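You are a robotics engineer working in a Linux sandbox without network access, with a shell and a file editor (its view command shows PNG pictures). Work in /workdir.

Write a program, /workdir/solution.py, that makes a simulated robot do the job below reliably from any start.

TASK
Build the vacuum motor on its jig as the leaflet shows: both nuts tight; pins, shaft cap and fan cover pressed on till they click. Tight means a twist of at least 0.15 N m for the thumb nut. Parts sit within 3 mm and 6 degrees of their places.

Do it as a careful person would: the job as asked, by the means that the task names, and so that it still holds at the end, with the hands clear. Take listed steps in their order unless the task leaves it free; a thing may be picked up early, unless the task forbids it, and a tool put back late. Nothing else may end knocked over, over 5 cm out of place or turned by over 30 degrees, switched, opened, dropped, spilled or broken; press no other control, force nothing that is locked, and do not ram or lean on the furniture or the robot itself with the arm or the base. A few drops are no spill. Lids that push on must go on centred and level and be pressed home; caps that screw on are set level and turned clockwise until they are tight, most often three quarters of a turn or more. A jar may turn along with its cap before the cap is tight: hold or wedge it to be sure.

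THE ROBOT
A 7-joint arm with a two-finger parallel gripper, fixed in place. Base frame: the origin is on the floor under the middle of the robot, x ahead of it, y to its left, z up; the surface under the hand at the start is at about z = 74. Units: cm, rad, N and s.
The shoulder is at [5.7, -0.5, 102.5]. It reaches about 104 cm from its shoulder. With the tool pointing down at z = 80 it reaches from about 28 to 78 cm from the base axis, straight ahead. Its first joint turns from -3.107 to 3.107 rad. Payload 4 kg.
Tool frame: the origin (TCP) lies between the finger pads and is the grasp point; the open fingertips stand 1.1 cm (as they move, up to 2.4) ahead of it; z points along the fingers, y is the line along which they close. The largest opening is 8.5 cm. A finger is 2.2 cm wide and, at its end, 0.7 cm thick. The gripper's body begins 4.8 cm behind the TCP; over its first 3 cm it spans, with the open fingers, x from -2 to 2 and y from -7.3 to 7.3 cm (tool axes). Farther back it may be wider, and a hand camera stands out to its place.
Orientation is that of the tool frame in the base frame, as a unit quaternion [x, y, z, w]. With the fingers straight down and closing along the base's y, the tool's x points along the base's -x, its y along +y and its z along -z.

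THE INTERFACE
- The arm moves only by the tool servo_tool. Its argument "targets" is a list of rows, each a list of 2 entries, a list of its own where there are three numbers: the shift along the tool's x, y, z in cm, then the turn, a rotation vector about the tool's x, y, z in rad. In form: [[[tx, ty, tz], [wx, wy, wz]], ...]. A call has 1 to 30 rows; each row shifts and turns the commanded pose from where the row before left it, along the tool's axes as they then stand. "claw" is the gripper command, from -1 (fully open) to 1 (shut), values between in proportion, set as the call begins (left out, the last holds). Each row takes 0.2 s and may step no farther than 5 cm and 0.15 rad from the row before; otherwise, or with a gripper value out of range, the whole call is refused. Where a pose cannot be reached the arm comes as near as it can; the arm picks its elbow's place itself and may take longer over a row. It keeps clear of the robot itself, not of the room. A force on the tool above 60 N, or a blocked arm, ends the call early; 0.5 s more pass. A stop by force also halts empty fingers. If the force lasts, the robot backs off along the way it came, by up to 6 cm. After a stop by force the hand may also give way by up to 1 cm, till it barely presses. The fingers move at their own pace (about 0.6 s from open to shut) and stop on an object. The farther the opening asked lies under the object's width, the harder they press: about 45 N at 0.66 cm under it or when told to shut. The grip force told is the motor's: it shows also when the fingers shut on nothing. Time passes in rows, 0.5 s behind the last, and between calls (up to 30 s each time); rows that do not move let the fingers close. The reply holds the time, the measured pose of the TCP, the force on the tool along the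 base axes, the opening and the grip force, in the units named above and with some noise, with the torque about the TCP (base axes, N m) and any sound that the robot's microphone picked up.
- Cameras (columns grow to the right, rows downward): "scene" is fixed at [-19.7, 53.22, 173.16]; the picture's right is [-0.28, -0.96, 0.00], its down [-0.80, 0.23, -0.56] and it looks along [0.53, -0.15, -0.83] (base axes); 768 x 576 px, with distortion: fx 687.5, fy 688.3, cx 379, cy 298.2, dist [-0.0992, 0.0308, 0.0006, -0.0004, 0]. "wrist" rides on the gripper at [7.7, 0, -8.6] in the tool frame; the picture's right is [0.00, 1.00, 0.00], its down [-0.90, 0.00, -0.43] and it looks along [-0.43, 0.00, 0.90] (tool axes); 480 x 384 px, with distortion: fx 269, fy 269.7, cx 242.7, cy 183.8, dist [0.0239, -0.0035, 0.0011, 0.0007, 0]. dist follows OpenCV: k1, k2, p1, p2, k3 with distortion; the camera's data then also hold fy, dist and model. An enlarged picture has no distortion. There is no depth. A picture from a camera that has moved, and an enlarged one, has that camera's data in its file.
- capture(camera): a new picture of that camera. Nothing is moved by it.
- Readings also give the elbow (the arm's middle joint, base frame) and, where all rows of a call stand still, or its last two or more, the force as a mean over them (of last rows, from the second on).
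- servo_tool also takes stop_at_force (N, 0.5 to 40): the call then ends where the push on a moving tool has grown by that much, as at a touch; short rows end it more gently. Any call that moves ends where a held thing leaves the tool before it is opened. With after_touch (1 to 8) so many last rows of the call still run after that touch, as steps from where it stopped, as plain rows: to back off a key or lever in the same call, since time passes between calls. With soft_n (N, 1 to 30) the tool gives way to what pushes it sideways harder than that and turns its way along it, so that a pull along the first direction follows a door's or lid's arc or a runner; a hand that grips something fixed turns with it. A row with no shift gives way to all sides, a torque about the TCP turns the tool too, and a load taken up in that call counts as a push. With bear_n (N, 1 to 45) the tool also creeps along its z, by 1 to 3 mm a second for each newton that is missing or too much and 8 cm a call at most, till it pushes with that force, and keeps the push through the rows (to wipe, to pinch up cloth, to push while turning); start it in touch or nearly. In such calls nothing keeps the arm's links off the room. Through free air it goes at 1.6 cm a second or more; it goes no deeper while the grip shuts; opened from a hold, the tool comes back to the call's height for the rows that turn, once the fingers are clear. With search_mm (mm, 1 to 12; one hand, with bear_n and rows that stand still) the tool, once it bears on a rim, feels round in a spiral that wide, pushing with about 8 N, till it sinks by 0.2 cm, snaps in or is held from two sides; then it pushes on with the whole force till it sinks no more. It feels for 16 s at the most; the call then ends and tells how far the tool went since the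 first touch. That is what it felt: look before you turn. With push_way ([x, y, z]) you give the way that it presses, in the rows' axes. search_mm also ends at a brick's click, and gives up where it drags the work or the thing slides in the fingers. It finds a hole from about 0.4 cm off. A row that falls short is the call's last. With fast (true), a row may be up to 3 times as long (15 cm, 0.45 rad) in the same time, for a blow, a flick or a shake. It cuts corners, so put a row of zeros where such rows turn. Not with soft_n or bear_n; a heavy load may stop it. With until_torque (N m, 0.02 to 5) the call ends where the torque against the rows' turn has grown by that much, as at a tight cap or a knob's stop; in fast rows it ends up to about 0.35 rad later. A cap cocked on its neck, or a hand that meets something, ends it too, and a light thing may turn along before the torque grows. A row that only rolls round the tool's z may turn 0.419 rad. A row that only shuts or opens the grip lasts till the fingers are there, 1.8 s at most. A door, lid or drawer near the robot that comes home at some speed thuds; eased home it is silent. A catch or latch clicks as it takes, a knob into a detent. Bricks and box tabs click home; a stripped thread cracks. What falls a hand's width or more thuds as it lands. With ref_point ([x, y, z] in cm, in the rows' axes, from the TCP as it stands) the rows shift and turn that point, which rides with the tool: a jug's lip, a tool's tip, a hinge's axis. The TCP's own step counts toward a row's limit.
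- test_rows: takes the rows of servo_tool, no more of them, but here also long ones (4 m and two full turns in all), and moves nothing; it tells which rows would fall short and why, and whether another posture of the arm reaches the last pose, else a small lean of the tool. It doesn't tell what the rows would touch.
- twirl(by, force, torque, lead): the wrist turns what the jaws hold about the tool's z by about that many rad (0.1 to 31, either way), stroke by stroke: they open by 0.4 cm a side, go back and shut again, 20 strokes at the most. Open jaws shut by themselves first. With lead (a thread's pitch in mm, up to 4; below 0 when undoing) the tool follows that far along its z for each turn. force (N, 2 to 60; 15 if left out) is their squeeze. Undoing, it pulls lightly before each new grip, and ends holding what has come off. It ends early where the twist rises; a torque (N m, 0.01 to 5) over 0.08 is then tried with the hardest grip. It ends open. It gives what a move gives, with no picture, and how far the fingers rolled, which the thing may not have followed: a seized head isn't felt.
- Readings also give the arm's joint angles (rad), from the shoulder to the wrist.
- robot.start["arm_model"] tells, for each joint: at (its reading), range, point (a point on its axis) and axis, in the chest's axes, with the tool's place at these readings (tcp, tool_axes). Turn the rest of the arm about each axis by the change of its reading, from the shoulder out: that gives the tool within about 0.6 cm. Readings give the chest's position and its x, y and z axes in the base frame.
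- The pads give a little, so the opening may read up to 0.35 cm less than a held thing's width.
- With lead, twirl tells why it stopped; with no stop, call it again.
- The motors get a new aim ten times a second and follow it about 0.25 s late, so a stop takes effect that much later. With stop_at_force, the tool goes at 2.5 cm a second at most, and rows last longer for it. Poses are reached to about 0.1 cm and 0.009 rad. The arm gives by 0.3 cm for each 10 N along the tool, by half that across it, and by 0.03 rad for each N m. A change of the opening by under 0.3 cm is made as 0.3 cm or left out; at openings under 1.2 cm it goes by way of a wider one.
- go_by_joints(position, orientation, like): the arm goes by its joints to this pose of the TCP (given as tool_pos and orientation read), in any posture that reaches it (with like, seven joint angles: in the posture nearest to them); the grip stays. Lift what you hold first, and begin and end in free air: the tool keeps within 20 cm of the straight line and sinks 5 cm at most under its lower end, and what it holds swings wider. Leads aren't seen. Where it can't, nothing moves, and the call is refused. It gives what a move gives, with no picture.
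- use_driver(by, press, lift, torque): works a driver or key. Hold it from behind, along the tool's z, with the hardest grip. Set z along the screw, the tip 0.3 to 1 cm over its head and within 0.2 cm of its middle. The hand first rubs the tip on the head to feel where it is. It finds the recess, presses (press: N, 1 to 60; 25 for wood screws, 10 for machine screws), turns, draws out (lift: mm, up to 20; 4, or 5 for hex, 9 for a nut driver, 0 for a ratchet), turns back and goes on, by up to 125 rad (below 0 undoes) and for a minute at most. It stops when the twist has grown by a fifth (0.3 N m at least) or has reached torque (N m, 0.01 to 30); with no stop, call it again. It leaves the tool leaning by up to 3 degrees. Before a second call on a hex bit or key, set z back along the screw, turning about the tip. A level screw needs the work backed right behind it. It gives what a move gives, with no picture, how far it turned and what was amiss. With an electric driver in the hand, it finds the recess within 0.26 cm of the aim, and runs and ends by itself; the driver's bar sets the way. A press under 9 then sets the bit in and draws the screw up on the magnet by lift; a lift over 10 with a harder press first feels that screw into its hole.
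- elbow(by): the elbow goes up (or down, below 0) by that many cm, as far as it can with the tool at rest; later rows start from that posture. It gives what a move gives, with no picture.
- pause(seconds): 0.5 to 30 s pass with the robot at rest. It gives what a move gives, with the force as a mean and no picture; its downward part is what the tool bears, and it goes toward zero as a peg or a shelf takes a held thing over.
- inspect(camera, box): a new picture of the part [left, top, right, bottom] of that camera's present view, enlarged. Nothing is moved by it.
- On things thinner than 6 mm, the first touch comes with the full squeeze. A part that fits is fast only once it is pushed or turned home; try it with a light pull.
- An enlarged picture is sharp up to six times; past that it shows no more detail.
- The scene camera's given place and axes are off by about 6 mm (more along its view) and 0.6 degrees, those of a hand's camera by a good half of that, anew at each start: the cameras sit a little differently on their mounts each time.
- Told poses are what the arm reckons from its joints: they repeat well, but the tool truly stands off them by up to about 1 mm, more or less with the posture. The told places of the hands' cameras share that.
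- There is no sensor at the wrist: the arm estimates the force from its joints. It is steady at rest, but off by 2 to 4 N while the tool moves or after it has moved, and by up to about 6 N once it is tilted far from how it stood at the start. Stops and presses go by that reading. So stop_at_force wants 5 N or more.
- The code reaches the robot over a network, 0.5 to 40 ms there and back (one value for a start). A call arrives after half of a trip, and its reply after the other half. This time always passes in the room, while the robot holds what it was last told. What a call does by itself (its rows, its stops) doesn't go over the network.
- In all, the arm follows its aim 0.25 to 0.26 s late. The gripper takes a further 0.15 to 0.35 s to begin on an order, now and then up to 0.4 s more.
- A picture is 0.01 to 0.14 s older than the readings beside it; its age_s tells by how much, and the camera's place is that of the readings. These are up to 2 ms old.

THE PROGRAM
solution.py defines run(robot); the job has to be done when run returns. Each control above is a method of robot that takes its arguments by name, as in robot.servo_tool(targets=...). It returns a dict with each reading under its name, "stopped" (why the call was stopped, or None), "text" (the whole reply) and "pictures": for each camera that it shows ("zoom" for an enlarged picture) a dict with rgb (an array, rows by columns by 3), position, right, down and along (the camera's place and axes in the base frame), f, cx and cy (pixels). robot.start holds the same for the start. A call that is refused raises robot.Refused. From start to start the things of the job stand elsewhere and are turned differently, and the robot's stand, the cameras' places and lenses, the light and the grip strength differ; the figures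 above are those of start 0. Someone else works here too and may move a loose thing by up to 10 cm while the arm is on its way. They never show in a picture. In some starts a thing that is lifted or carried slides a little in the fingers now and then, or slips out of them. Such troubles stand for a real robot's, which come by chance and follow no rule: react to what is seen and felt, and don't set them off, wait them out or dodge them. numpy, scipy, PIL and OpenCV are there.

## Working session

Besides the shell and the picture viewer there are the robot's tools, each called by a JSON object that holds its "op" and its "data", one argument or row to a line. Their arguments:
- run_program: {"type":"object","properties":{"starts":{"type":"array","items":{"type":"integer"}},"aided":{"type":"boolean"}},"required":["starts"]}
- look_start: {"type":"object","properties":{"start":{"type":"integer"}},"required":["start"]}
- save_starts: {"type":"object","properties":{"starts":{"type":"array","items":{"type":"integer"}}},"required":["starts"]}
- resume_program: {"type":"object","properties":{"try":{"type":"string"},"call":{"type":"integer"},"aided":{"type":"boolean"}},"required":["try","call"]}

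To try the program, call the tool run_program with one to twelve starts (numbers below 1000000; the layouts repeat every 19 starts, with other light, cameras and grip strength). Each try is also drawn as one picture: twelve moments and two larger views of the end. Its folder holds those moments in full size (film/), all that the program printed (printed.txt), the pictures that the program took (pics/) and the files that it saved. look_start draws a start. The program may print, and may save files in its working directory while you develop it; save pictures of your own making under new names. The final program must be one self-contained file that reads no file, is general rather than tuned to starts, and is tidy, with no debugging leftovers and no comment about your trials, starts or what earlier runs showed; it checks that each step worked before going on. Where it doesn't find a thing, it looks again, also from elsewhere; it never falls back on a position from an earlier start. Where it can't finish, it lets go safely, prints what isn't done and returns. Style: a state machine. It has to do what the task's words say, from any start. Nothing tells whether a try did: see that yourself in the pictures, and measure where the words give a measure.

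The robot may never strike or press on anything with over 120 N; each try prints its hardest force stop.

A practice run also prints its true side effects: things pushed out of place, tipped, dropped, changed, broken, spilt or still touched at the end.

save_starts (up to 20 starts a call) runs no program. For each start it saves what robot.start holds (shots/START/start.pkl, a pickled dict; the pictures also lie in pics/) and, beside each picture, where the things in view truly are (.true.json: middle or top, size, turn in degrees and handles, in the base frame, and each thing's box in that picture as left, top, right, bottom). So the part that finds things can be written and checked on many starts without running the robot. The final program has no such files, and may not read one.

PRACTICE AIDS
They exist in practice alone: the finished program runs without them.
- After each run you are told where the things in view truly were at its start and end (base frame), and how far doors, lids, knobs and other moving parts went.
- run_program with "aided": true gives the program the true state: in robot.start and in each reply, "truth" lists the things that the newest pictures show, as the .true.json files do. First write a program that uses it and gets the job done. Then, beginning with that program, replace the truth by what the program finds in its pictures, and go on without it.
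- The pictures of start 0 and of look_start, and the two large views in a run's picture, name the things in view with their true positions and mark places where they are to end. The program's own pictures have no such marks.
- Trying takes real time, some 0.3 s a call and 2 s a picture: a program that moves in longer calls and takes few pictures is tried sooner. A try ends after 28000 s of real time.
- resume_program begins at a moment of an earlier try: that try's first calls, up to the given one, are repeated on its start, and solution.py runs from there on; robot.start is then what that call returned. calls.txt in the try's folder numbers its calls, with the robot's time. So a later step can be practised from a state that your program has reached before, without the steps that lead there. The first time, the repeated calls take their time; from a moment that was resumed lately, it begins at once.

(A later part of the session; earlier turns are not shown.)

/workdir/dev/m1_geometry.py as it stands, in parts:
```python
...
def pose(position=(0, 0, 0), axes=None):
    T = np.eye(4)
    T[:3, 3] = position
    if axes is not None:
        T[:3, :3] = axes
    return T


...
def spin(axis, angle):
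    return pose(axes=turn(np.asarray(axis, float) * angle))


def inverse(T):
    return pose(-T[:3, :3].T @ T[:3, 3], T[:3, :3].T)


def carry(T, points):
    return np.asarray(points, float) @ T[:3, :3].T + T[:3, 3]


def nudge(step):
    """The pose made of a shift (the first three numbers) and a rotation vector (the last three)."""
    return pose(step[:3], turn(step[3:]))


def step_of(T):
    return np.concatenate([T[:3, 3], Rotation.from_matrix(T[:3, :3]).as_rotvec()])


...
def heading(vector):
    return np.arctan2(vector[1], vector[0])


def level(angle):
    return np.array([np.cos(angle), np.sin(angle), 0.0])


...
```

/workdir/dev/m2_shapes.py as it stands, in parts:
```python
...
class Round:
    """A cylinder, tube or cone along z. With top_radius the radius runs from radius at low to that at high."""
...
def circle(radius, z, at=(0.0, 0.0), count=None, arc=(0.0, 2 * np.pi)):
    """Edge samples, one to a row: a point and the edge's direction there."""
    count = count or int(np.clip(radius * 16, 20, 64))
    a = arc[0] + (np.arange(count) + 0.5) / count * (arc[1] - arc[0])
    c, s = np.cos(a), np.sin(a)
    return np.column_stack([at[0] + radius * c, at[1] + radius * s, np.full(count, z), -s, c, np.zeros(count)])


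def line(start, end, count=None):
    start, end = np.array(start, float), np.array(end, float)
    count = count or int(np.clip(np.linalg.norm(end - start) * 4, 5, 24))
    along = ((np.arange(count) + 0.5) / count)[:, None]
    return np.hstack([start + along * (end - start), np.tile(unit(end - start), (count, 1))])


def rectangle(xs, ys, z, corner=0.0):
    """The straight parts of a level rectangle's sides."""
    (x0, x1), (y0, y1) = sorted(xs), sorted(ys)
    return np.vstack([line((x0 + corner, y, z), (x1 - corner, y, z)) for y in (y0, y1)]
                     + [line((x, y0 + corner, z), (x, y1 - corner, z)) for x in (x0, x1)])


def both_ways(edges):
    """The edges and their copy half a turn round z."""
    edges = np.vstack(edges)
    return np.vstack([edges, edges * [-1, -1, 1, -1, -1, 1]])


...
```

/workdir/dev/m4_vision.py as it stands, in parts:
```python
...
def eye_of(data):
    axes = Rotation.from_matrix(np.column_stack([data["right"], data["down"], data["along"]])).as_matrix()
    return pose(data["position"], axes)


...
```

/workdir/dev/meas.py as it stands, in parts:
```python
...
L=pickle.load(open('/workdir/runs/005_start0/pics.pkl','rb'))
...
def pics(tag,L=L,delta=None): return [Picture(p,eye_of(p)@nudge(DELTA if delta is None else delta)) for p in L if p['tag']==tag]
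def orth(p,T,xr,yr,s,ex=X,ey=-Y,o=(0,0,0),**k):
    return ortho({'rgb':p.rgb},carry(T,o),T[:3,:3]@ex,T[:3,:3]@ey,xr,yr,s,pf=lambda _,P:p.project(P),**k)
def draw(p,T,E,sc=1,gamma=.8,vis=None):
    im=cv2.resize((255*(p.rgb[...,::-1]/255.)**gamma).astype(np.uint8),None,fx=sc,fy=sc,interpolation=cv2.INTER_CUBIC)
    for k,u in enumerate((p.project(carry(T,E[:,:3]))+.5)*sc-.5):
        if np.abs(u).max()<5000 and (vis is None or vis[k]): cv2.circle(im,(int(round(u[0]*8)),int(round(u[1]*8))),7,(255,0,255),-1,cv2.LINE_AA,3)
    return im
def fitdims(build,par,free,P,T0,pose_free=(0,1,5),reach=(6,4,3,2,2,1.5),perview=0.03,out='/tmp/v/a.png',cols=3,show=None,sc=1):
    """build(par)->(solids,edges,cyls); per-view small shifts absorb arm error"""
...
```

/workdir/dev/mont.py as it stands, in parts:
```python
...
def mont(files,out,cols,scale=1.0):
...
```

```bash
cd /workdir/dev; python3 - <<'E'
from meas import *
np.set_printoptions(suppress=True,precision=3,linewidth=160)
S=np.array([step_of(inverse(p['tool'])@eye_of(p)) for p in L]); M=nudge(S.mean(0))
for i,p in enumerate(L[:22]):
    Tc=eye_of(p)@inverse(M); print(i,Tc[:3,3]-p['tool'][:3,3],step_of(Tc@inverse(p['tool']))[3:]*10,p['tool'][:3,3],p['age_s'],np.array(p['q']).round(1))
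for s in range(19):
    st=pickle.load(open(f'../shots/{s}/start.pkl','rb')); T=pose(st['tool_pos'],Rotation.from_quat(st['orientation']).as_matrix())
    am=st['arm_model']
    print(s,step_of(inverse(T)@eye_of(st['pictures']['wrist'])),np.array(am['tcp'])+st['chest position']-st['tool_pos'],st['pictures']['wrist']['cx'],st['pictures']['wrist']['cy'])
E
```

```text
0 [ 0.058  0.032 -0.01 ] [-0.005 -0.019 -0.01 ] [43.07 31.81 90.17] 0.032 [ 0.6  0.6 -0.1  1.6  0.1  1.  -0.1]
1 [0.048 0.038 0.013] [ 0.019 -0.023 -0.009] [48.64 31.18 90.15] 0.041 [ 0.3  0.7 -0.5  1.4  0.4  1.1  1.3]
2 [0.061 0.05  0.049] [-0.001 -0.022 -0.004] [49.86 36.34 90.08] 0.026 [ 0.3  0.9 -0.8  1.2  0.6  1.3  2.5]
3 [0.038 0.047 0.042] [ 0.016 -0.01  -0.005] [43.25 37.42 90.15] 0.023 [ 0.9  0.6  0.2  1.4 -0.2  1.1 -1.4]
4 [0.045 0.037 0.025] [ 0.013 -0.004 -0.002] [48.54 37.87 90.14] 0.042 [ 1.   0.8  0.6  1.3 -0.4  1.2 -2.6]
5 [ 0.058  0.026 -0.009] [ 0.016 -0.007 -0.002] [37.41 27.03 92.44] 0.045 [ 0.6  0.2 -0.2  2.3  0.2  0.2 -0.2]
6 [0.074 0.017 0.023] [ 0.014 -0.013 -0.005] [51.46 39.11 93.81] 0.044 [ 0.7  1.1 -0.1  0.4  0.1  1.9 -0. ]
7 [0.067 0.019 0.009] [ 0.006 -0.015  0.014] [52.02 26.71 93.48] 0.041 [-0.   0.8 -0.7  1.3  0.1  1.3  1.7]
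8 [0.053 0.03  0.022] [ 0.012 -0.009  0.011] [39.29 41.37 93.52] 0.043 [ 1.3  0.7  0.4  1.3  0.2  1.3 -1.9]
9 [ 0.04   0.019 -0.006] [ 0.003  0.008 -0.004] [ 46.42  34.62 105.62] 0.027 [ 0.7  0.5 -0.1  1.1  0.1  1.5 -0. ]
10 [0.031 0.037 0.001] [ 0.003 -0.004  0.009] [45.54 33.88 85.2 ] 0.038 [ 0.7  0.7 -0.1  1.5  0.1  0.9 -0. ]
11 [0.034 0.02  0.032] [ 0.013 -0.01   0.009] [40.56 31.66 90.01] 0.042 [ 0.3  0.4 -0.7  2.   0.9  0.6  2. ]
12 [0.031 0.043 0.023] [ 0.01  -0.024 -0.008] [54.31 15.47 88.  ] 0.027 [ 0.2  0.5 -0.1  1.9  0.1  0.5 -0.1]
13 [0.021 0.01  0.017] [ 0.008 -0.02  -0.   ] [44.93 12.47 97.91] 0.034 [ 0.2  0.  -0.1  2.5  0.  -0.2 -0. ]
14 [0.053 0.022 0.035] [ 0.012 -0.004  0.015] [52.23 16.57 86.54] 0.027 [ 0.9  0.5  0.5  2.2  0.  -0.1  2.7]
15 [0.054 0.04  0.025] [ 0.014 -0.007 -0.005] [57.72 22.04 87.39] 0.043 [ 1.   1.   0.9  1.2 -0.3  1.3  1.5]
16 [0.048 0.02  0.026] [0.003 0.007 0.011] [60.86 12.32 87.45] 0.034 [ 0.4  1.   1.   1.2 -1.1  1.7 -0.7]
17 [ 0.037  0.018 -0.007] [ 0.013  0.01  -0.007] [40.86 12.48 82.51] 0.039 [ 0.6  0.4  0.4  2.4 -1.1  0.2  1.1]
18 [0.019 0.027 0.012] [ 0.001 -0.014  0.008] [34.77 10.31 98.02] 0.038 [ 1.  -0.3  0.5  2.5  0.7  0.4 -0.8]
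19 [0.079 0.034 0.023] [ 0.014 -0.026  0.01 ] [41.91 13.74 85.21] 0.051 [-0.1  0.6 -1.   2.5  2.   0.9  0.8]
20 [0.044 0.066 0.005] [ 0.004 -0.014  0.006] [51.11  0.39 85.5 ] 0.043 [-0.3  0.5 -0.4  2.1  0.6  0.4 -0.6]
21 [0.06  0.058 0.031] [-0.002 -0.016 -0.004] [42.61  0.31 97.81] 0.044 [-0.1 -0.1 -0.1  2.5 -1.   0.   1. ]
0 [ 7.61   0.02  -8.6   -0.351 -0.349  1.543] [ 0.01  0.   -0.01] 242.7 183.8
1 [ 7.72  -0.01  -8.63  -0.348 -0.348  1.543] [-0.02 -0.02  0.01] 242.7 183.8
2 [ 7.573  0.01  -8.535 -0.348 -0.349  1.541] [-0.01 -0.03  0.02] 242.7 183.8
3 [ 7.713 -0.03  -8.615 -0.349 -0.348  1.541] [-0.   -0.01  0.01] 242.7 183.8
4 [ 7.643 -0.05  -8.595 -0.35  -0.349  1.543] [ 0.01 -0.01 -0.01] 242.7 183.8
5 [ 7.763 -0.012 -8.606 -0.349 -0.347  1.543] [0.   0.   0.01] 242.7 183.8
6 [ 7.68  -0.01  -8.61  -0.349 -0.35   1.54 ] [-0.01  0.   -0.02] 242.7 183.8
7 [ 7.63   0.05  -8.62  -0.348 -0.35   1.543] [ 0.03 -0.01 -0.02] 242.7 183.8
8 [ 7.69   0.01  -8.6   -0.35  -0.349  1.545] [ 0.01  0.   -0.03] 242.7 183.8
9 [ 7.69   0.01  -8.6   -0.349 -0.351  1.543] [0.   0.03 0.01] 242.7 183.8
10 [ 7.72   0.019 -8.62  -0.349 -0.349  1.542] [0.02 0.02 0.02] 242.7 183.8
11 [ 7.7   -0.02  -8.64  -0.349 -0.349  1.545] [0.03 0.01 0.01] 242.7 183.8
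12 [ 7.64  -0.045 -8.61  -0.349 -0.348  1.54 ] [ 0.02  0.03 -0.01] 242.7 183.8
13 [ 7.65   0.    -8.61  -0.347 -0.349  1.543] [-0.01 -0.01 -0.02] 242.7 183.8
14 [ 7.75  -0.03  -8.59  -0.35  -0.349  1.545] [-0.01  0.   -0.01] 242.7 183.8
15 [ 7.69   0.04  -8.64  -0.349 -0.35   1.542] [ 0.01 -0.04 -0.  ] 242.7 183.8
16 [ 7.583  0.072 -8.375 -0.348 -0.35   1.542] [ 0.   -0.01 -0.01] 242.7 183.8
17 [ 7.69  -0.015 -8.62  -0.349 -0.349  1.544] [ 0.03 -0.01  0.  ] 242.7 183.8
18 [ 7.73  -0.01  -8.6   -0.348 -0.35   1.542] [ 0.01 -0.04 -0.01] 242.7 183.8
```

```bash
cd /workdir/dev; python3 - <<'E'
from meas import *
P=pics('end frame')
T=pose([25.22,42.93,74.03])@spin(Z,np.radians(-14))
a=[orth(P[0],T,(-6.5,6.5),(-6,6),40,o=(0,0,.4),gamma=.6),orth(P[0],T,(-6.5,6.5),(-6,6),40,o=(0,0,4.3),gamma=.6),orth(P[3],T,(-6.5,6.5),(-12,0),40,ex=Y,ey=-Z,gamma=.6)]
mont(a,'/tmp/v/a.png',3)
for p in P: print(carry(inverse(T),p.eye[:3,3]))
E
```

```text
[ 0.20366455 -0.38612654 31.87702963]
[ -1.78262115 -12.19416776  35.47105428]
[ -9.34435046 -20.31822069  18.90409599]
[-20.26874659   7.57644718  20.02808913]
[20.2933297  -7.77527039 20.20335509]
[  8.65519922 -14.05706265  25.93668752]
```

View /tmp/v/a.png

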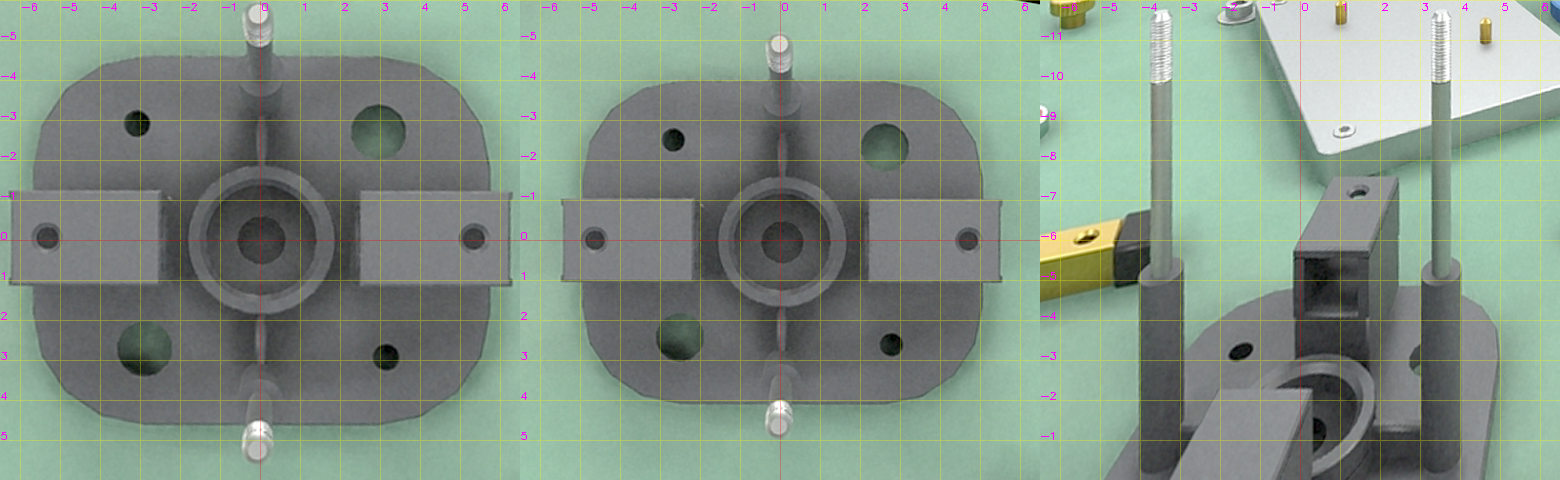

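```bash
cd /workdir/dev; python3 - <<'E'
from meas import *
P=pics('end frame')
T=pose([25.22,42.93,74.03])@spin(Z,np.radians(-14))
def b(q):
    g=type('o',(),q)
    posts=[Round(g.pr,g.t,g.pz,at=(0,s*g.ry)) for s in(-1,1)]; rods=[Round(g.rr,g.pz,g.rz-.2,at=(0,s*g.ry)) for s in(-1,1)]
    S=[Box((-5.7,5.7),(-4.6,4.6),(0,g.t),corner=3),Round(g.so,0,g.sz,bore=g.si),Round(g.so,0,g.sf,bore=g.sb)]+[Box((s*g.t0,s*g.t1),(-g.ty,g.ty),(0,g.tz)) for s in(-1,1)]+posts+rods
    E=np.vstack([both_ways([line((-2.7,g.py,g.t),(2.7,g.py,g.t),12),line((g.px,-1.6,g.t),(g.px,1.6,g.t),8),circle(g.hr,g.t,(g.hx,-g.hy),20),circle(g.br,g.t,(g.bx,g.by),20),
      line((g.t0,g.ty,g.tz),(g.t1,g.ty,g.tz),12),line((g.t0,-g.ty,g.tz),(g.t1,-g.ty,g.tz),12),line((g.t0,-g.ty,g.tz),(g.t0,g.ty,g.tz),10),line((g.t1,-g.ty,g.tz),(g.t1,g.ty,g.tz),10),
      circle(g.kr,g.tz,(g.kx,0),20),circle(g.pr,g.pz,(0,g.ry),20),circle(g.tr,g.rz,(0,g.ry),12),
      line((g.t0,-g.sy,g.s0),(g.t0,g.sy,g.s0),8),line((g.t0,-g.sy,g.s1),(g.t0,g.sy,g.s1),8),line((g.t0,g.sy,g.s0),(g.t0,g.sy,g.s1),8),line((g.t0,-g.sy,g.s0),(g.t0,-g.sy,g.s1),8)]),
      circle(g.so,g.sz,count=40),circle(g.si,g.sz,count=40),circle(g.sb,g.sf,count=20)])
    return S,E,posts+rods
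par=dict(pr=.5,t=.4,pz=5.2,ry=3.5,rr=.25,rz=11.7,so=1.7,sz=1.9,si=1.38,sf=1.1,sb=.58,t0=2.2,t1=5.45,ty=1.03,tz=4.2,py=4.6,px=5.7,hr=.32,hx=3.1,hy=2.9,br=.68,bx=2.9,by=2.7,kr=.32,kx=4.65,tr=.17,sy=.75,s0=2.6,s1=3.95)
q,T,ims=fitdims(b,par,list(par),P,T,reach=(8,8,6,4,3,2,2,1.5),out=None,sc=2)
mont([ims[0][100:700,150:800],ims[3][:600,100:750]],'/tmp/v/a.png',2)
E
```

```text
{'pr': 0.495, 't': 0.604, 'pz': 5.197, 'ry': 3.499, 'rr': 0.239, 'rz': 11.696, 'so': 1.758, 'sz': 1.511, 'si': 1.327, 'sf': 1.005, 'sb': 0.583, 't0': 2.209, 't1': 5.513, 'ty': 1.044, 'tz': 4.155, 'py': 4.575, 'px': 5.668, 'hr': 0.313, 'hx': 3.099, 'hy': 2.895, 'br': 0.675, 'bx': 2.898, 'by': 2.696, 'kr': 0.231, 'kx': 4.697, 'tr': 0.144, 'sy': 0.743, 's0': 2.301, 's1': 4.165} pos [25.248 42.924 74.03 ] yaw -14.13 views 0.03
```

View /tmp/v/a.png

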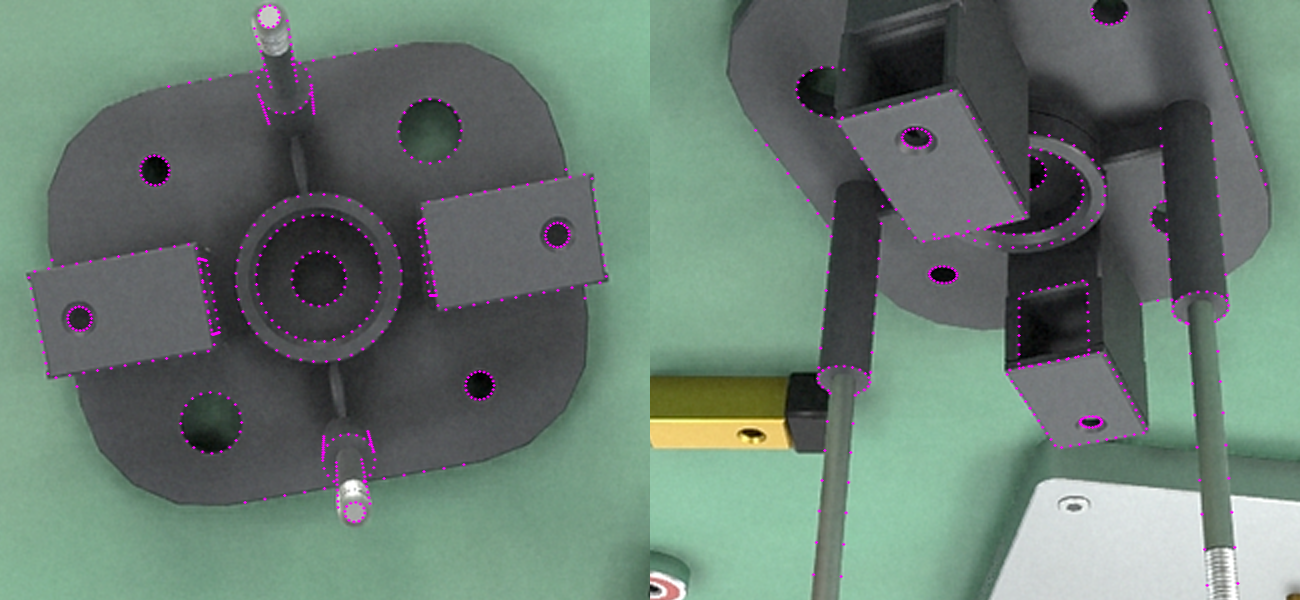

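```bash
cd /workdir
cd dev; python3 - <<'E'
from meas import *
def side(tag,c,xr,zr,s,k=None):
    P=pics(tag); c=np.array([c[0]+.04,c[1]+.03,74.03])
    el=[(p.eye[2,3]-74)/np.linalg.norm(p.eye[:2,3]-c[:2]) for p in P]; k=int(np.argmin(el)) if k is None else k; p=P[k]
    T=pose(c)@spin(Z,heading(p.eye[:3,3]-c)+np.pi/2); print(tag,k,np.degrees(np.arctan(el)).round())
    return orth(p,T,xr,zr,s,ex=X,ey=-Z,gamma=.75)
a=[side('wound stator',(13.8,56),(-6,6),(-8,3),40),side('fan bracket',(23.2,70),(-7,7),(-8,5),34),side('fan impeller',(40.8,56.9),(-6,6),(-6,5),40),side('fan cover',(80.7,10.7),(-7,7),(-10,3),34),side('nut',(45.4,14.1),(-2,2),(-2.7,1),120),side('collar',(48.6,22.7),(-2,2),(-2.2,1.5),120)]
mont(a,'/tmp/v/a.png',3)
E
```

```text
wound stator 2 [89. 64. 40. 49. 48.]
fan bracket 3 [81. 50. 37. 37. 37.]
fan impeller 4 [81. 54. 36. 36. 36.]
fan cover 1 [82. 36. 38. 38. 77.]
nut 2 [89. 74. 44.]
collar 2 [88. 69. 38.]
```

View /tmp/v/a.png

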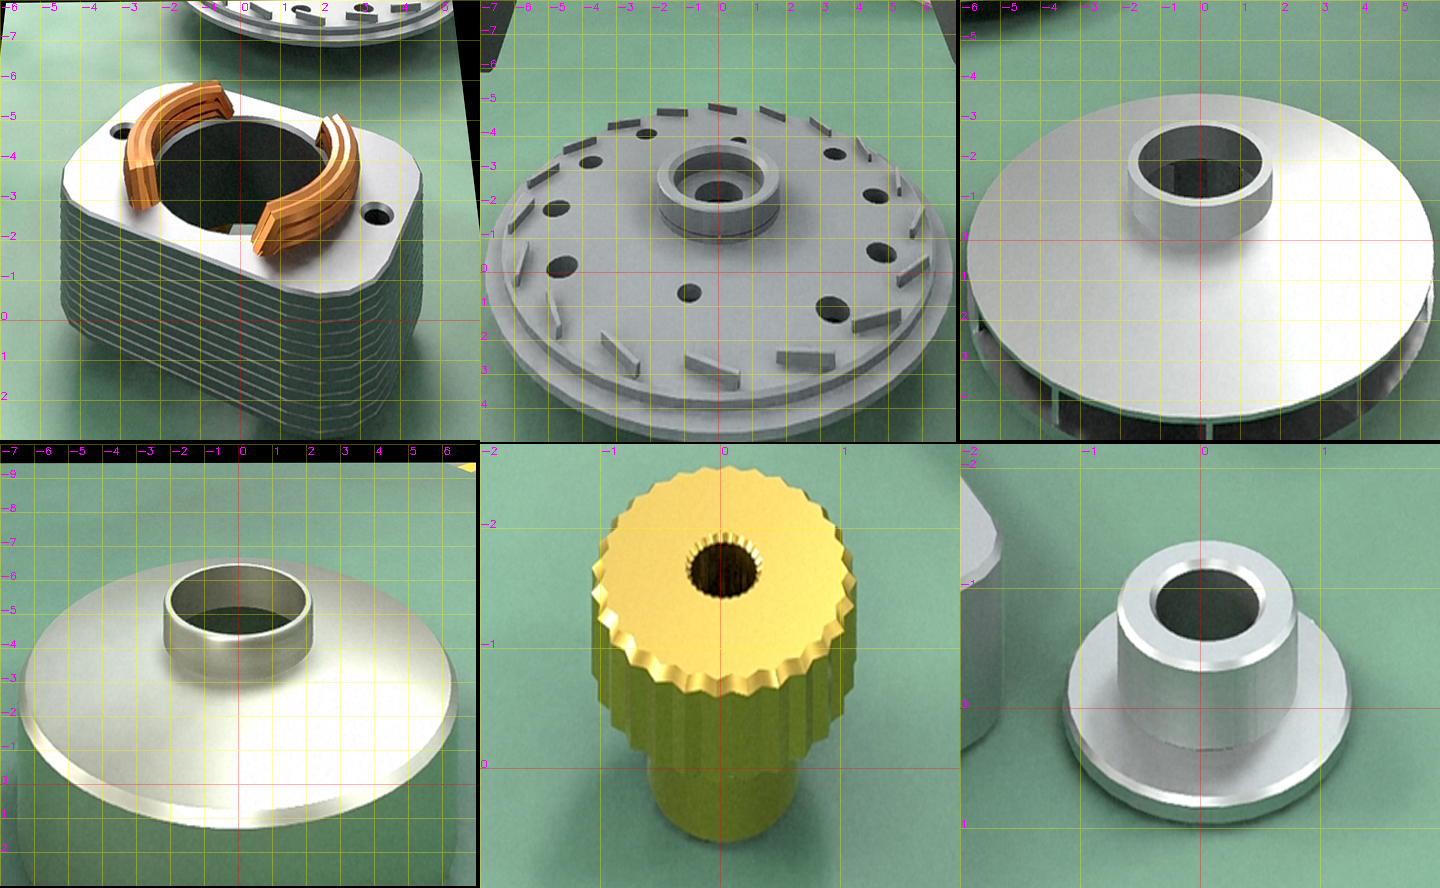

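```bash
cd /workdir/dev; cat > meas2.py <<'E'
from meas import *
O=lambda q:type('o',(),q)
def at(x,y,yaw=0): return pose([x+.04,y+.03,74.03])@spin(Z,np.radians(yaw))
out=[]
def run(tag,b,par,T,pf=(0,1,5),show=0,reach=(10,8,6,4,3,2,2,1.5),fix=()):
    print(tag,end=' '); q,T,ims=fitdims(b,par,[k for k in par if k not in fix],pics(tag),T,pose_free=pf,reach=reach,out=None,perview=.015); out.append(ims[show]); return q,T
def stator(q):
    g=O(q); S=[Box((-g.x,g.x),(-g.y,g.y),(.6,g.z),corner=1.8)]
    return S,np.vstack([both_ways([line((g.x,-2.2,g.z),(g.x,2.2,g.z),14),line((-1,g.y,g.z),(1,g.y,g.z),8),circle(g.hr,g.z-.08,(0,3.5),20),circle(g.hc,g.z,(0,3.5),20),circle(g.b,g.z,arc=(-.4,.4),count=10),line((g.x,-2.2,g.z0),(g.x,2.2,g.z0),14)])]),[]
def bracket(q):
    g=O(q); S=[Round(g.R,g.z0,g.z1),Round(g.r,g.z1,g.z2),Round(g.bo,g.z2,g.bz,bore=g.bi)]
    return S,np.vstack([circle(g.R,g.z1),circle(g.r,g.z2),circle(g.bo,g.bz),circle(g.bi,g.bz),circle(g.c,g.cz),both_ways([circle(g.hr,g.z2,(0,3.5))]+[circle(g.vr,g.z2,g.vR*level(np.radians(a))[:2]) for a in (g.a0,g.a1,g.a2,g.a3)])]),[]
def imp(q):
    g=O(q); S=[Round(g.R,0,g.z1),Round(g.bo,0,g.bz,bore=g.bi)]
    return S,np.vstack([circle(g.R,g.z1),circle(g.bo,g.bz),circle(g.bi,g.bz),circle(g.bo,g.nz)]),[]
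def cover(q):
    g=O(q); S=[Round(g.R,0,g.z1),Round(g.bo,0,g.bz-.05,bore=g.bi)]
    return S,np.vstack([circle(g.R,g.z1),circle(g.bo,g.bz-.08),circle(g.bi,g.bz),circle(g.bo,g.nz)]),[]
def nut(q):
    g=O(q); S=[Round(g.R,g.z0,g.z1),Round(g.r,0,g.z0)]
    return S,np.vstack([circle(g.R,g.z1-.05),circle(g.h,g.z1-.05),circle(g.r,0)]),[]
def collar(q):
    g=O(q); S=[Round(g.R,0,g.z0),Round(g.r,0,g.z1-.03,bore=g.h)]
    return S,np.vstack([circle(g.R,g.z0),circle(g.h,g.hz),circle(g.r,g.z1-.03),circle(g.c,g.z1)]),[S[1]]
def ring(q):
    g=O(q); S=[Round(g.R,0,g.z-.05,bore=g.h)]
    return S,np.vstack([circle(g.R,g.z-.05),circle(g.h,g.hz),circle(g.a,g.z),circle(g.b,g.z)]),[]
def spacer(q):
    g=O(q); S=[Round(g.R,0,g.z-.05,bore=g.h)]
    return S,np.vstack([circle(g.R,g.z-.05),circle(g.h,g.hz),circle(g.a,g.z)]),[]
def seal(q):
    g=O(q); S=[Round(g.R,0,g.z,bore=g.h)]
    return S,np.vstack([circle(g.R,g.z),circle(g.h,g.z),circle(g.R,g.z0),circle(g.h,g.z0)]),[]
def jig(q):
    g=O(q); S=[Box((-9,9),(-6.5,6.5),(0,1.5))]; C=[Round(g.r,1.5,g.pz-.15,at=(s*3.1,-s*2.9)) for s in(-1,1)]
    return S+C,np.vstack([rectangle((-g.x,g.x),(-g.y,g.y),g.z,1)]+[circle(g.h,g.hz,(a*7.8,b*5.3),12) for a in(-1,1) for b in(-1,1)]+[circle(g.H,g.hz,(a*7.8,b*5.3),12) for a in(-1,1) for b in(-1,1)]),C
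if __name__=='__main__':
  run('wound stator',stator,dict(x=2.95,y=4.2,z=4.0,hr=.3,hc=.4,b=2.2,z0=.6),at(13.8,56,-139),show=2)
  run('fan impeller',imp,dict(R=5.4,z1=.7,bo=1.8,bi=1.55,bz=2.1,nz=1.1),at(40.8,56.9),(0,1),4)
  run('fan cover',cover,dict(R=6.3,z1=3.4,bo=2.2,bi=2.0,bz=5.5,nz=4.2),at(80.7,10.7),(0,1),1)
  run('nut',nut,dict(R=1.05,z0=.8,z1=1.8,r=.6,h=.27),at(45.4,14.1),(0,1),2)
  run('collar',collar,dict(R=1.15,z0=.17,z1=.9,r=.75,h=.43,hz=.83,c=.5),at(48.6,22.7),(0,1),2)
  run('bearing',ring,dict(R=1.25,z=.8,h=.43,hz=.7,a=.62,b=1.05),at(35.4,21.6),(0,1),1)
  run('spacer',spacer,dict(R=.8,z=1,h=.43,hz=.9,a=.53),at(35.6,48.5),(0,1),1)
  run('seal',seal,dict(R=2.85,z=.9,h=2.25,z0=.1),at(54.6,43.1),(0,1),2)
  run('jig',jig,dict(x=9,y=6.5,z=1.48,h=.2,H=.45,hz=1.52,r=.27,pz=2.7),at(46.34,35.0,-45),show=5,reach=(4,3,2,2,1.5))
  mont(out,'/tmp/v/a.png',5,.72)
  P=pics('fan bracket'); T=at(23.2,70,-80)
  a=[orth(P[0],T,(-7,7),(-7,7),30,o=(0,0,1.8))]
  P=pics('block'); T=at(59,17,-45); a.append(orth(P[0],T,(-9,9),(-4,4),40,o=(0,0,3))); 
  P=pics('wound rotor'); T=at(55.9,.4,-98); b=orth(P[0],T,(-9,9),(-2.5,2.5),40,o=(0,0,1.95))
  P=pics('holder'); T=at(29.1,31.4,56); c=orth(P[0],T,(-3.5,3.5),(-1.5,1.5),90,o=(0,0,1.3))
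  P=pics('pin'); T=at(67.4,5.3,-18); d=orth(P[0],T,(-1.8,1.8),(-1,1),110,o=(0,0,.6))
  P=pics('cap'); T=at(62.3,38,79); e=orth(P[0],T,(-1.5,1.5),(-1,1),110,o=(0,0,.7))
  M=np.zeros((740,1150,3),np.uint8)
  for im,(y,x) in [(a[0],(0,0)),(a[1],(0,425)),(b,(322,425)),(c,(470,0)),(d[:215],(525,640))]: M[y:y+im.shape[0],x:x+im.shape[1]]=im[:740-y,:1150-x]
  M=np.hstack([M,np.zeros((740,340,3),np.uint8)]); M[:e.shape[0],1155:1155+e.shape[1]]=e
  cv2.imwrite('/tmp/v/b.png',M)
E
python3 meas2.py
```

```text
wound stator {'x': 2.949, 'y': 4.144, 'z': 3.715, 'hr': 0.29, 'hc': 0.284, 'b': 2.14, 'z0': 0.929} pos [13.837 56.015 74.03 ] yaw -138.8 views 0.063
fan impeller Traceback (most recent call last):
  File "/workdir/dev/meas2.py", line 39, in <module>
    run('fan impeller',imp,dict(R=5.4,z1=.7,bo=1.8,bi=1.55,bz=2.1,nz=1.1),at(40.8,56.9),(0,1),4)
    ~~~^^^^^^^^^^^^^^^^^^^^^^^^^^^^^^^^^^^^^^^^^^^^^^^^^^^^^^^^^^^^^^^^^^^^^^^^^^^^^^^^^^^^^^^^^
  File "/workdir/dev/meas2.py", line 6, in run
    print(tag,end=' '); q,T,ims=fitdims(b,par,[k for k in par if k not in fix],pics(tag),T,pose_free=pf,reach=reach,out=None,perview=.015); out.append(ims[show]); return q,T
                                ~~~~~~~^^^^^^^^^^^^^^^^^^^^^^^^^^^^^^^^^^^^^^^^^^^^^^^^^^^^^^^^^^^^^^^^^^^^^^^^^^^^^^^^^^^^^^^^^^^^^^^^^^^
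  File "/workdir/dev/meas.py", line 31, in fitdims
    x=least_squares(res,x,loss='cauchy',f_scale=r/3,max_nfev=8).x
      ~~~~~~~~~~~~~^^^^^^^^^^^^^^^^^^^^^^^^^^^^^^^^^^^^^^^^^^^^
    return func(*args, **kwargs)
    result = trf(vector_fun.fun, vector_fun.jac, x0, f0, J0, lb, ub, ftol, xtol,
                 gtol, max_nfev, x_scale, loss_function, tr_solver,
                 tr_options.copy(), verbose, callback=callback_wrapped)
    return trf_no_bounds(
        fun, jac, x0, f0, J0, ftol, xtol, gtol, max_nfev, x_scale,
        loss_function, tr_solver, tr_options, verbose, callback=callback)
    f_new = fun(x_new)
    self._update_fun()
    ~~~~~~~~~~~~~~~~^^
    self.f = self.fun_wrapped(xp_copy(self.x))
             ~~~~~~~~~~~~~~~~^^^^^^^^^^^^^^^^^
    return np.atleast_1d(self.fun(x))
                         ~~~~~~~~^^^
    return self.f(x, *self.args, **self.kwargs)
           ~~~~~~^^^^^^^^^^^^^^^^^^^^^^^^^^^^^^
  File "/workdir/dev/meas.py", line 30, in res
    return np.concatenate([((p.project(carry(Tv,edges(m,Tv,p)[0][:,:3]))-o[0])*o[1]).sum(1)*np.sqrt(o[2]) for p,Tv,o in zip(P,Ts,obs)]+[x[nf+npf:]/perview*2,(x[:nf]-[par[k] for k in free])*1.0])
                             ~~~~~~~~~~~~~~~~~~~~~~~~~~~~~~~~~~~~~~~~~~~^~~~~
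ValueError: operands could not be broadcast together with shapes (140,2) (144,2) 
```

View /tmp/v/a.png

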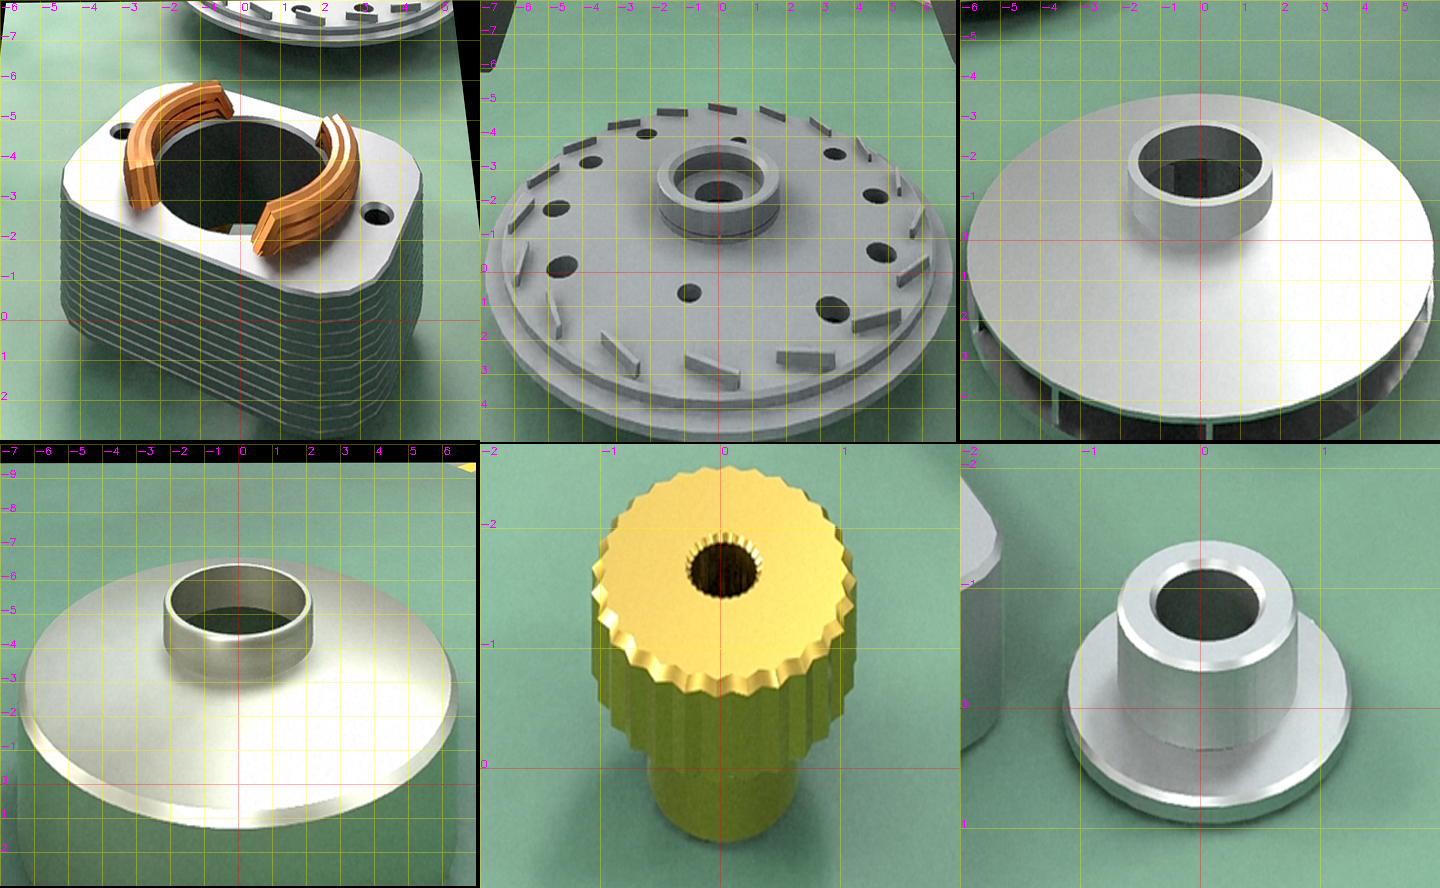

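View /tmp/v/b.png

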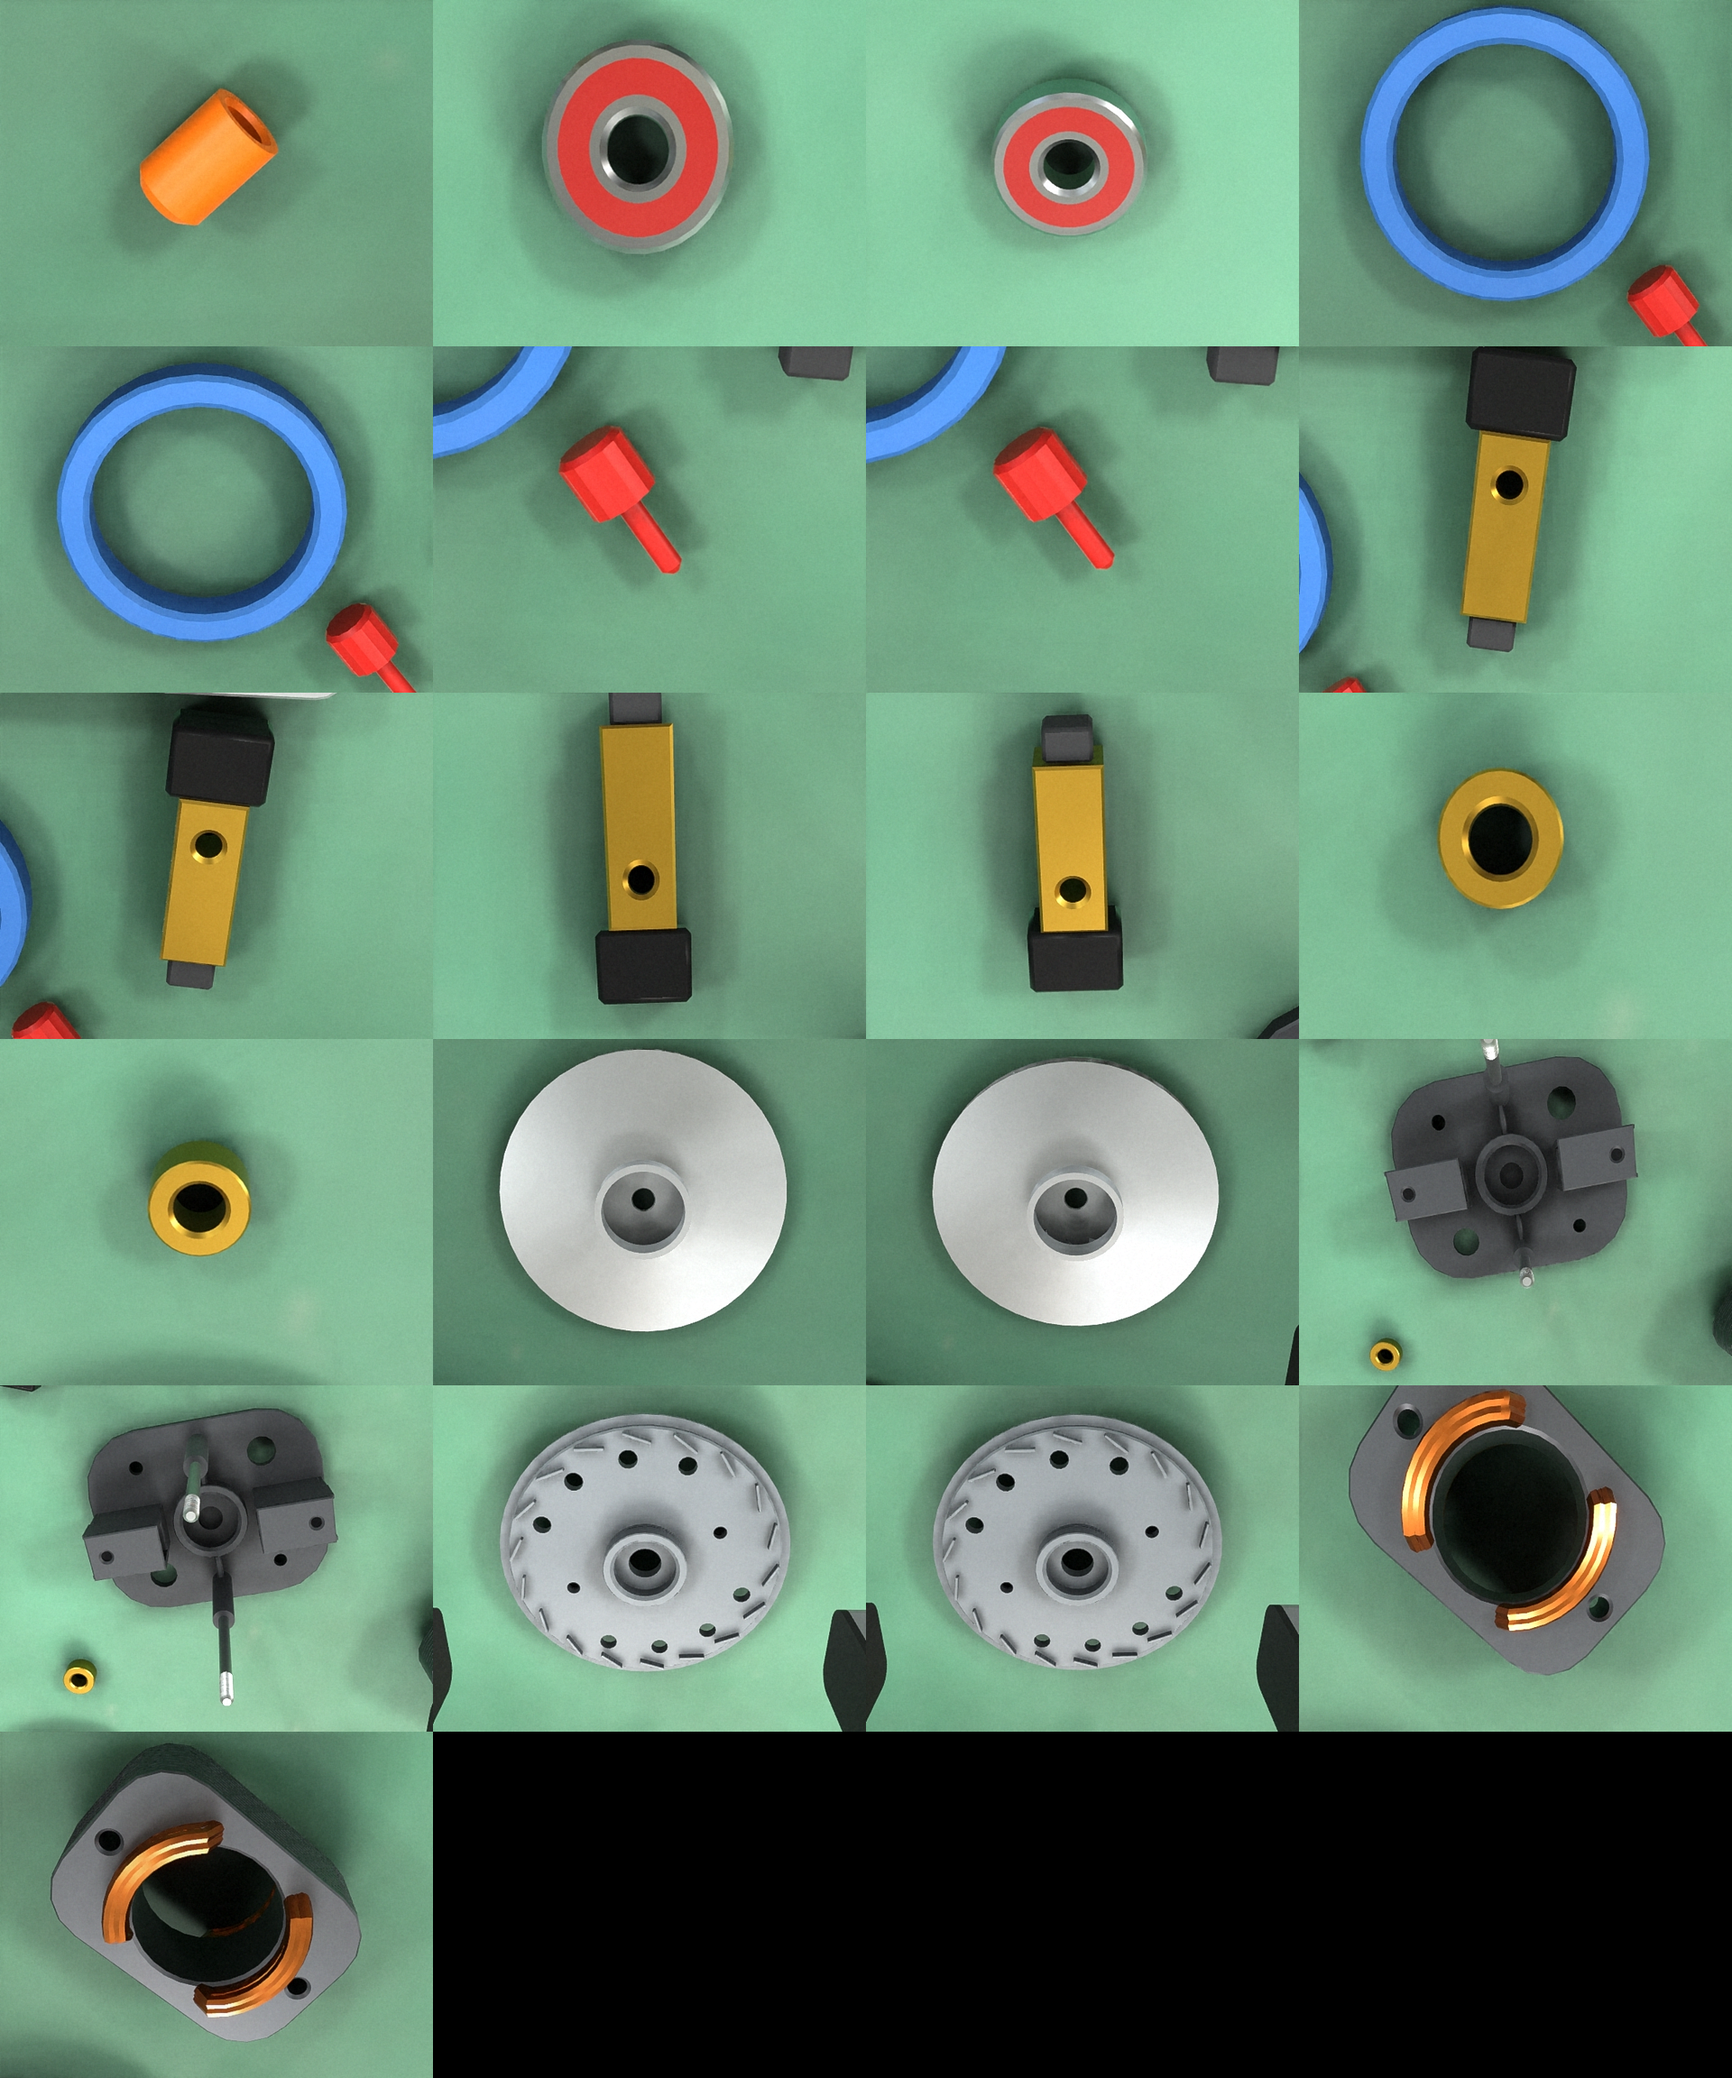

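```bash
cd /workdir/dev; rm -f /tmp/v/a.png /tmp/v/b.png; sed -i 's/^O=lambda/import m2_shapes\ncircle=lambda r,z,at=(0,0),count=40,arc=(0,2*np.pi): m2_shapes.circle(r,z,at,count,arc)\nrectangle=lambda xs,ys,z,c=0: np.vstack([line((xs[0]+c,y,z),(xs[1]-c,y,z),16) for y in ys]+[line((x,ys[0]+c,z),(x,ys[1]-c,z),16) for x in xs])\nO=lambda/; s/dict(x=2.95,y=4.2,z=4.0,hr=.3,hc=.4,b=2.2,z0=.6)/dict(x=2.95,y=4.2,z=3.8,hr=.29,hc=.38,b=2.15,z0=.8)/' meas2.py; python3 meas2.py
```

```text
wound stator {'x': 2.951, 'y': 4.149, 'z': 3.725, 'hr': 0.291, 'hc': 0.285, 'b': 2.143, 'z0': 0.939} pos [13.842 56.015 74.03 ] yaw -138.79 views 0.088
fan impeller {'R': 5.492, 'z1': 1.009, 'bo': 1.533, 'bi': 1.533, 'bz': 2.113, 'nz': 1.215} pos [40.861 56.889 74.03 ] yaw 0.0 views 0.026
fan cover {'R': 6.233, 'z1': 3.514, 'bo': 1.987, 'bi': 1.981, 'bz': 5.505, 'nz': 4.197} pos [80.798 10.746 74.03 ] yaw 0.0 views 0.094
nut {'R': 1.072, 'z0': 0.8, 'z1': 1.681, 'r': 0.613, 'h': 0.273} pos [45.4   14.097 74.03 ] yaw 0.0 views 0.053
collar {'R': 1.194, 'z0': 0.166, 'z1': 0.865, 'r': 0.711, 'h': 0.428, 'hz': 0.864, 'c': 0.428} pos [48.656 22.677 74.03 ] yaw 0.0 views 0.029
bearing {'R': 1.229, 'z': 0.821, 'h': 0.417, 'hz': 0.722, 'a': 0.656, 'b': 1.075} pos [35.419 21.678 74.03 ] yaw 0.0 views 0.012
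spacer {'R': 0.85, 'z': 0.941, 'h': 0.425, 'hz': 0.937, 'a': 0.424} pos [35.648 48.492 74.03 ] yaw 0.0 views 0.051
seal {'R': 2.894, 'z': 0.895, 'h': 2.242, 'z0': 0.123} pos [54.612 43.068 74.03 ] yaw 0.0 views 0.053
jig {'x': 8.983, 'y': 6.49, 'z': 1.282, 'h': 0.203, 'H': 0.386, 'hz': 1.482, 'r': 0.283, 'pz': 2.701} pos [46.385 35.034 74.03 ] yaw -45.04 views 0.025
```

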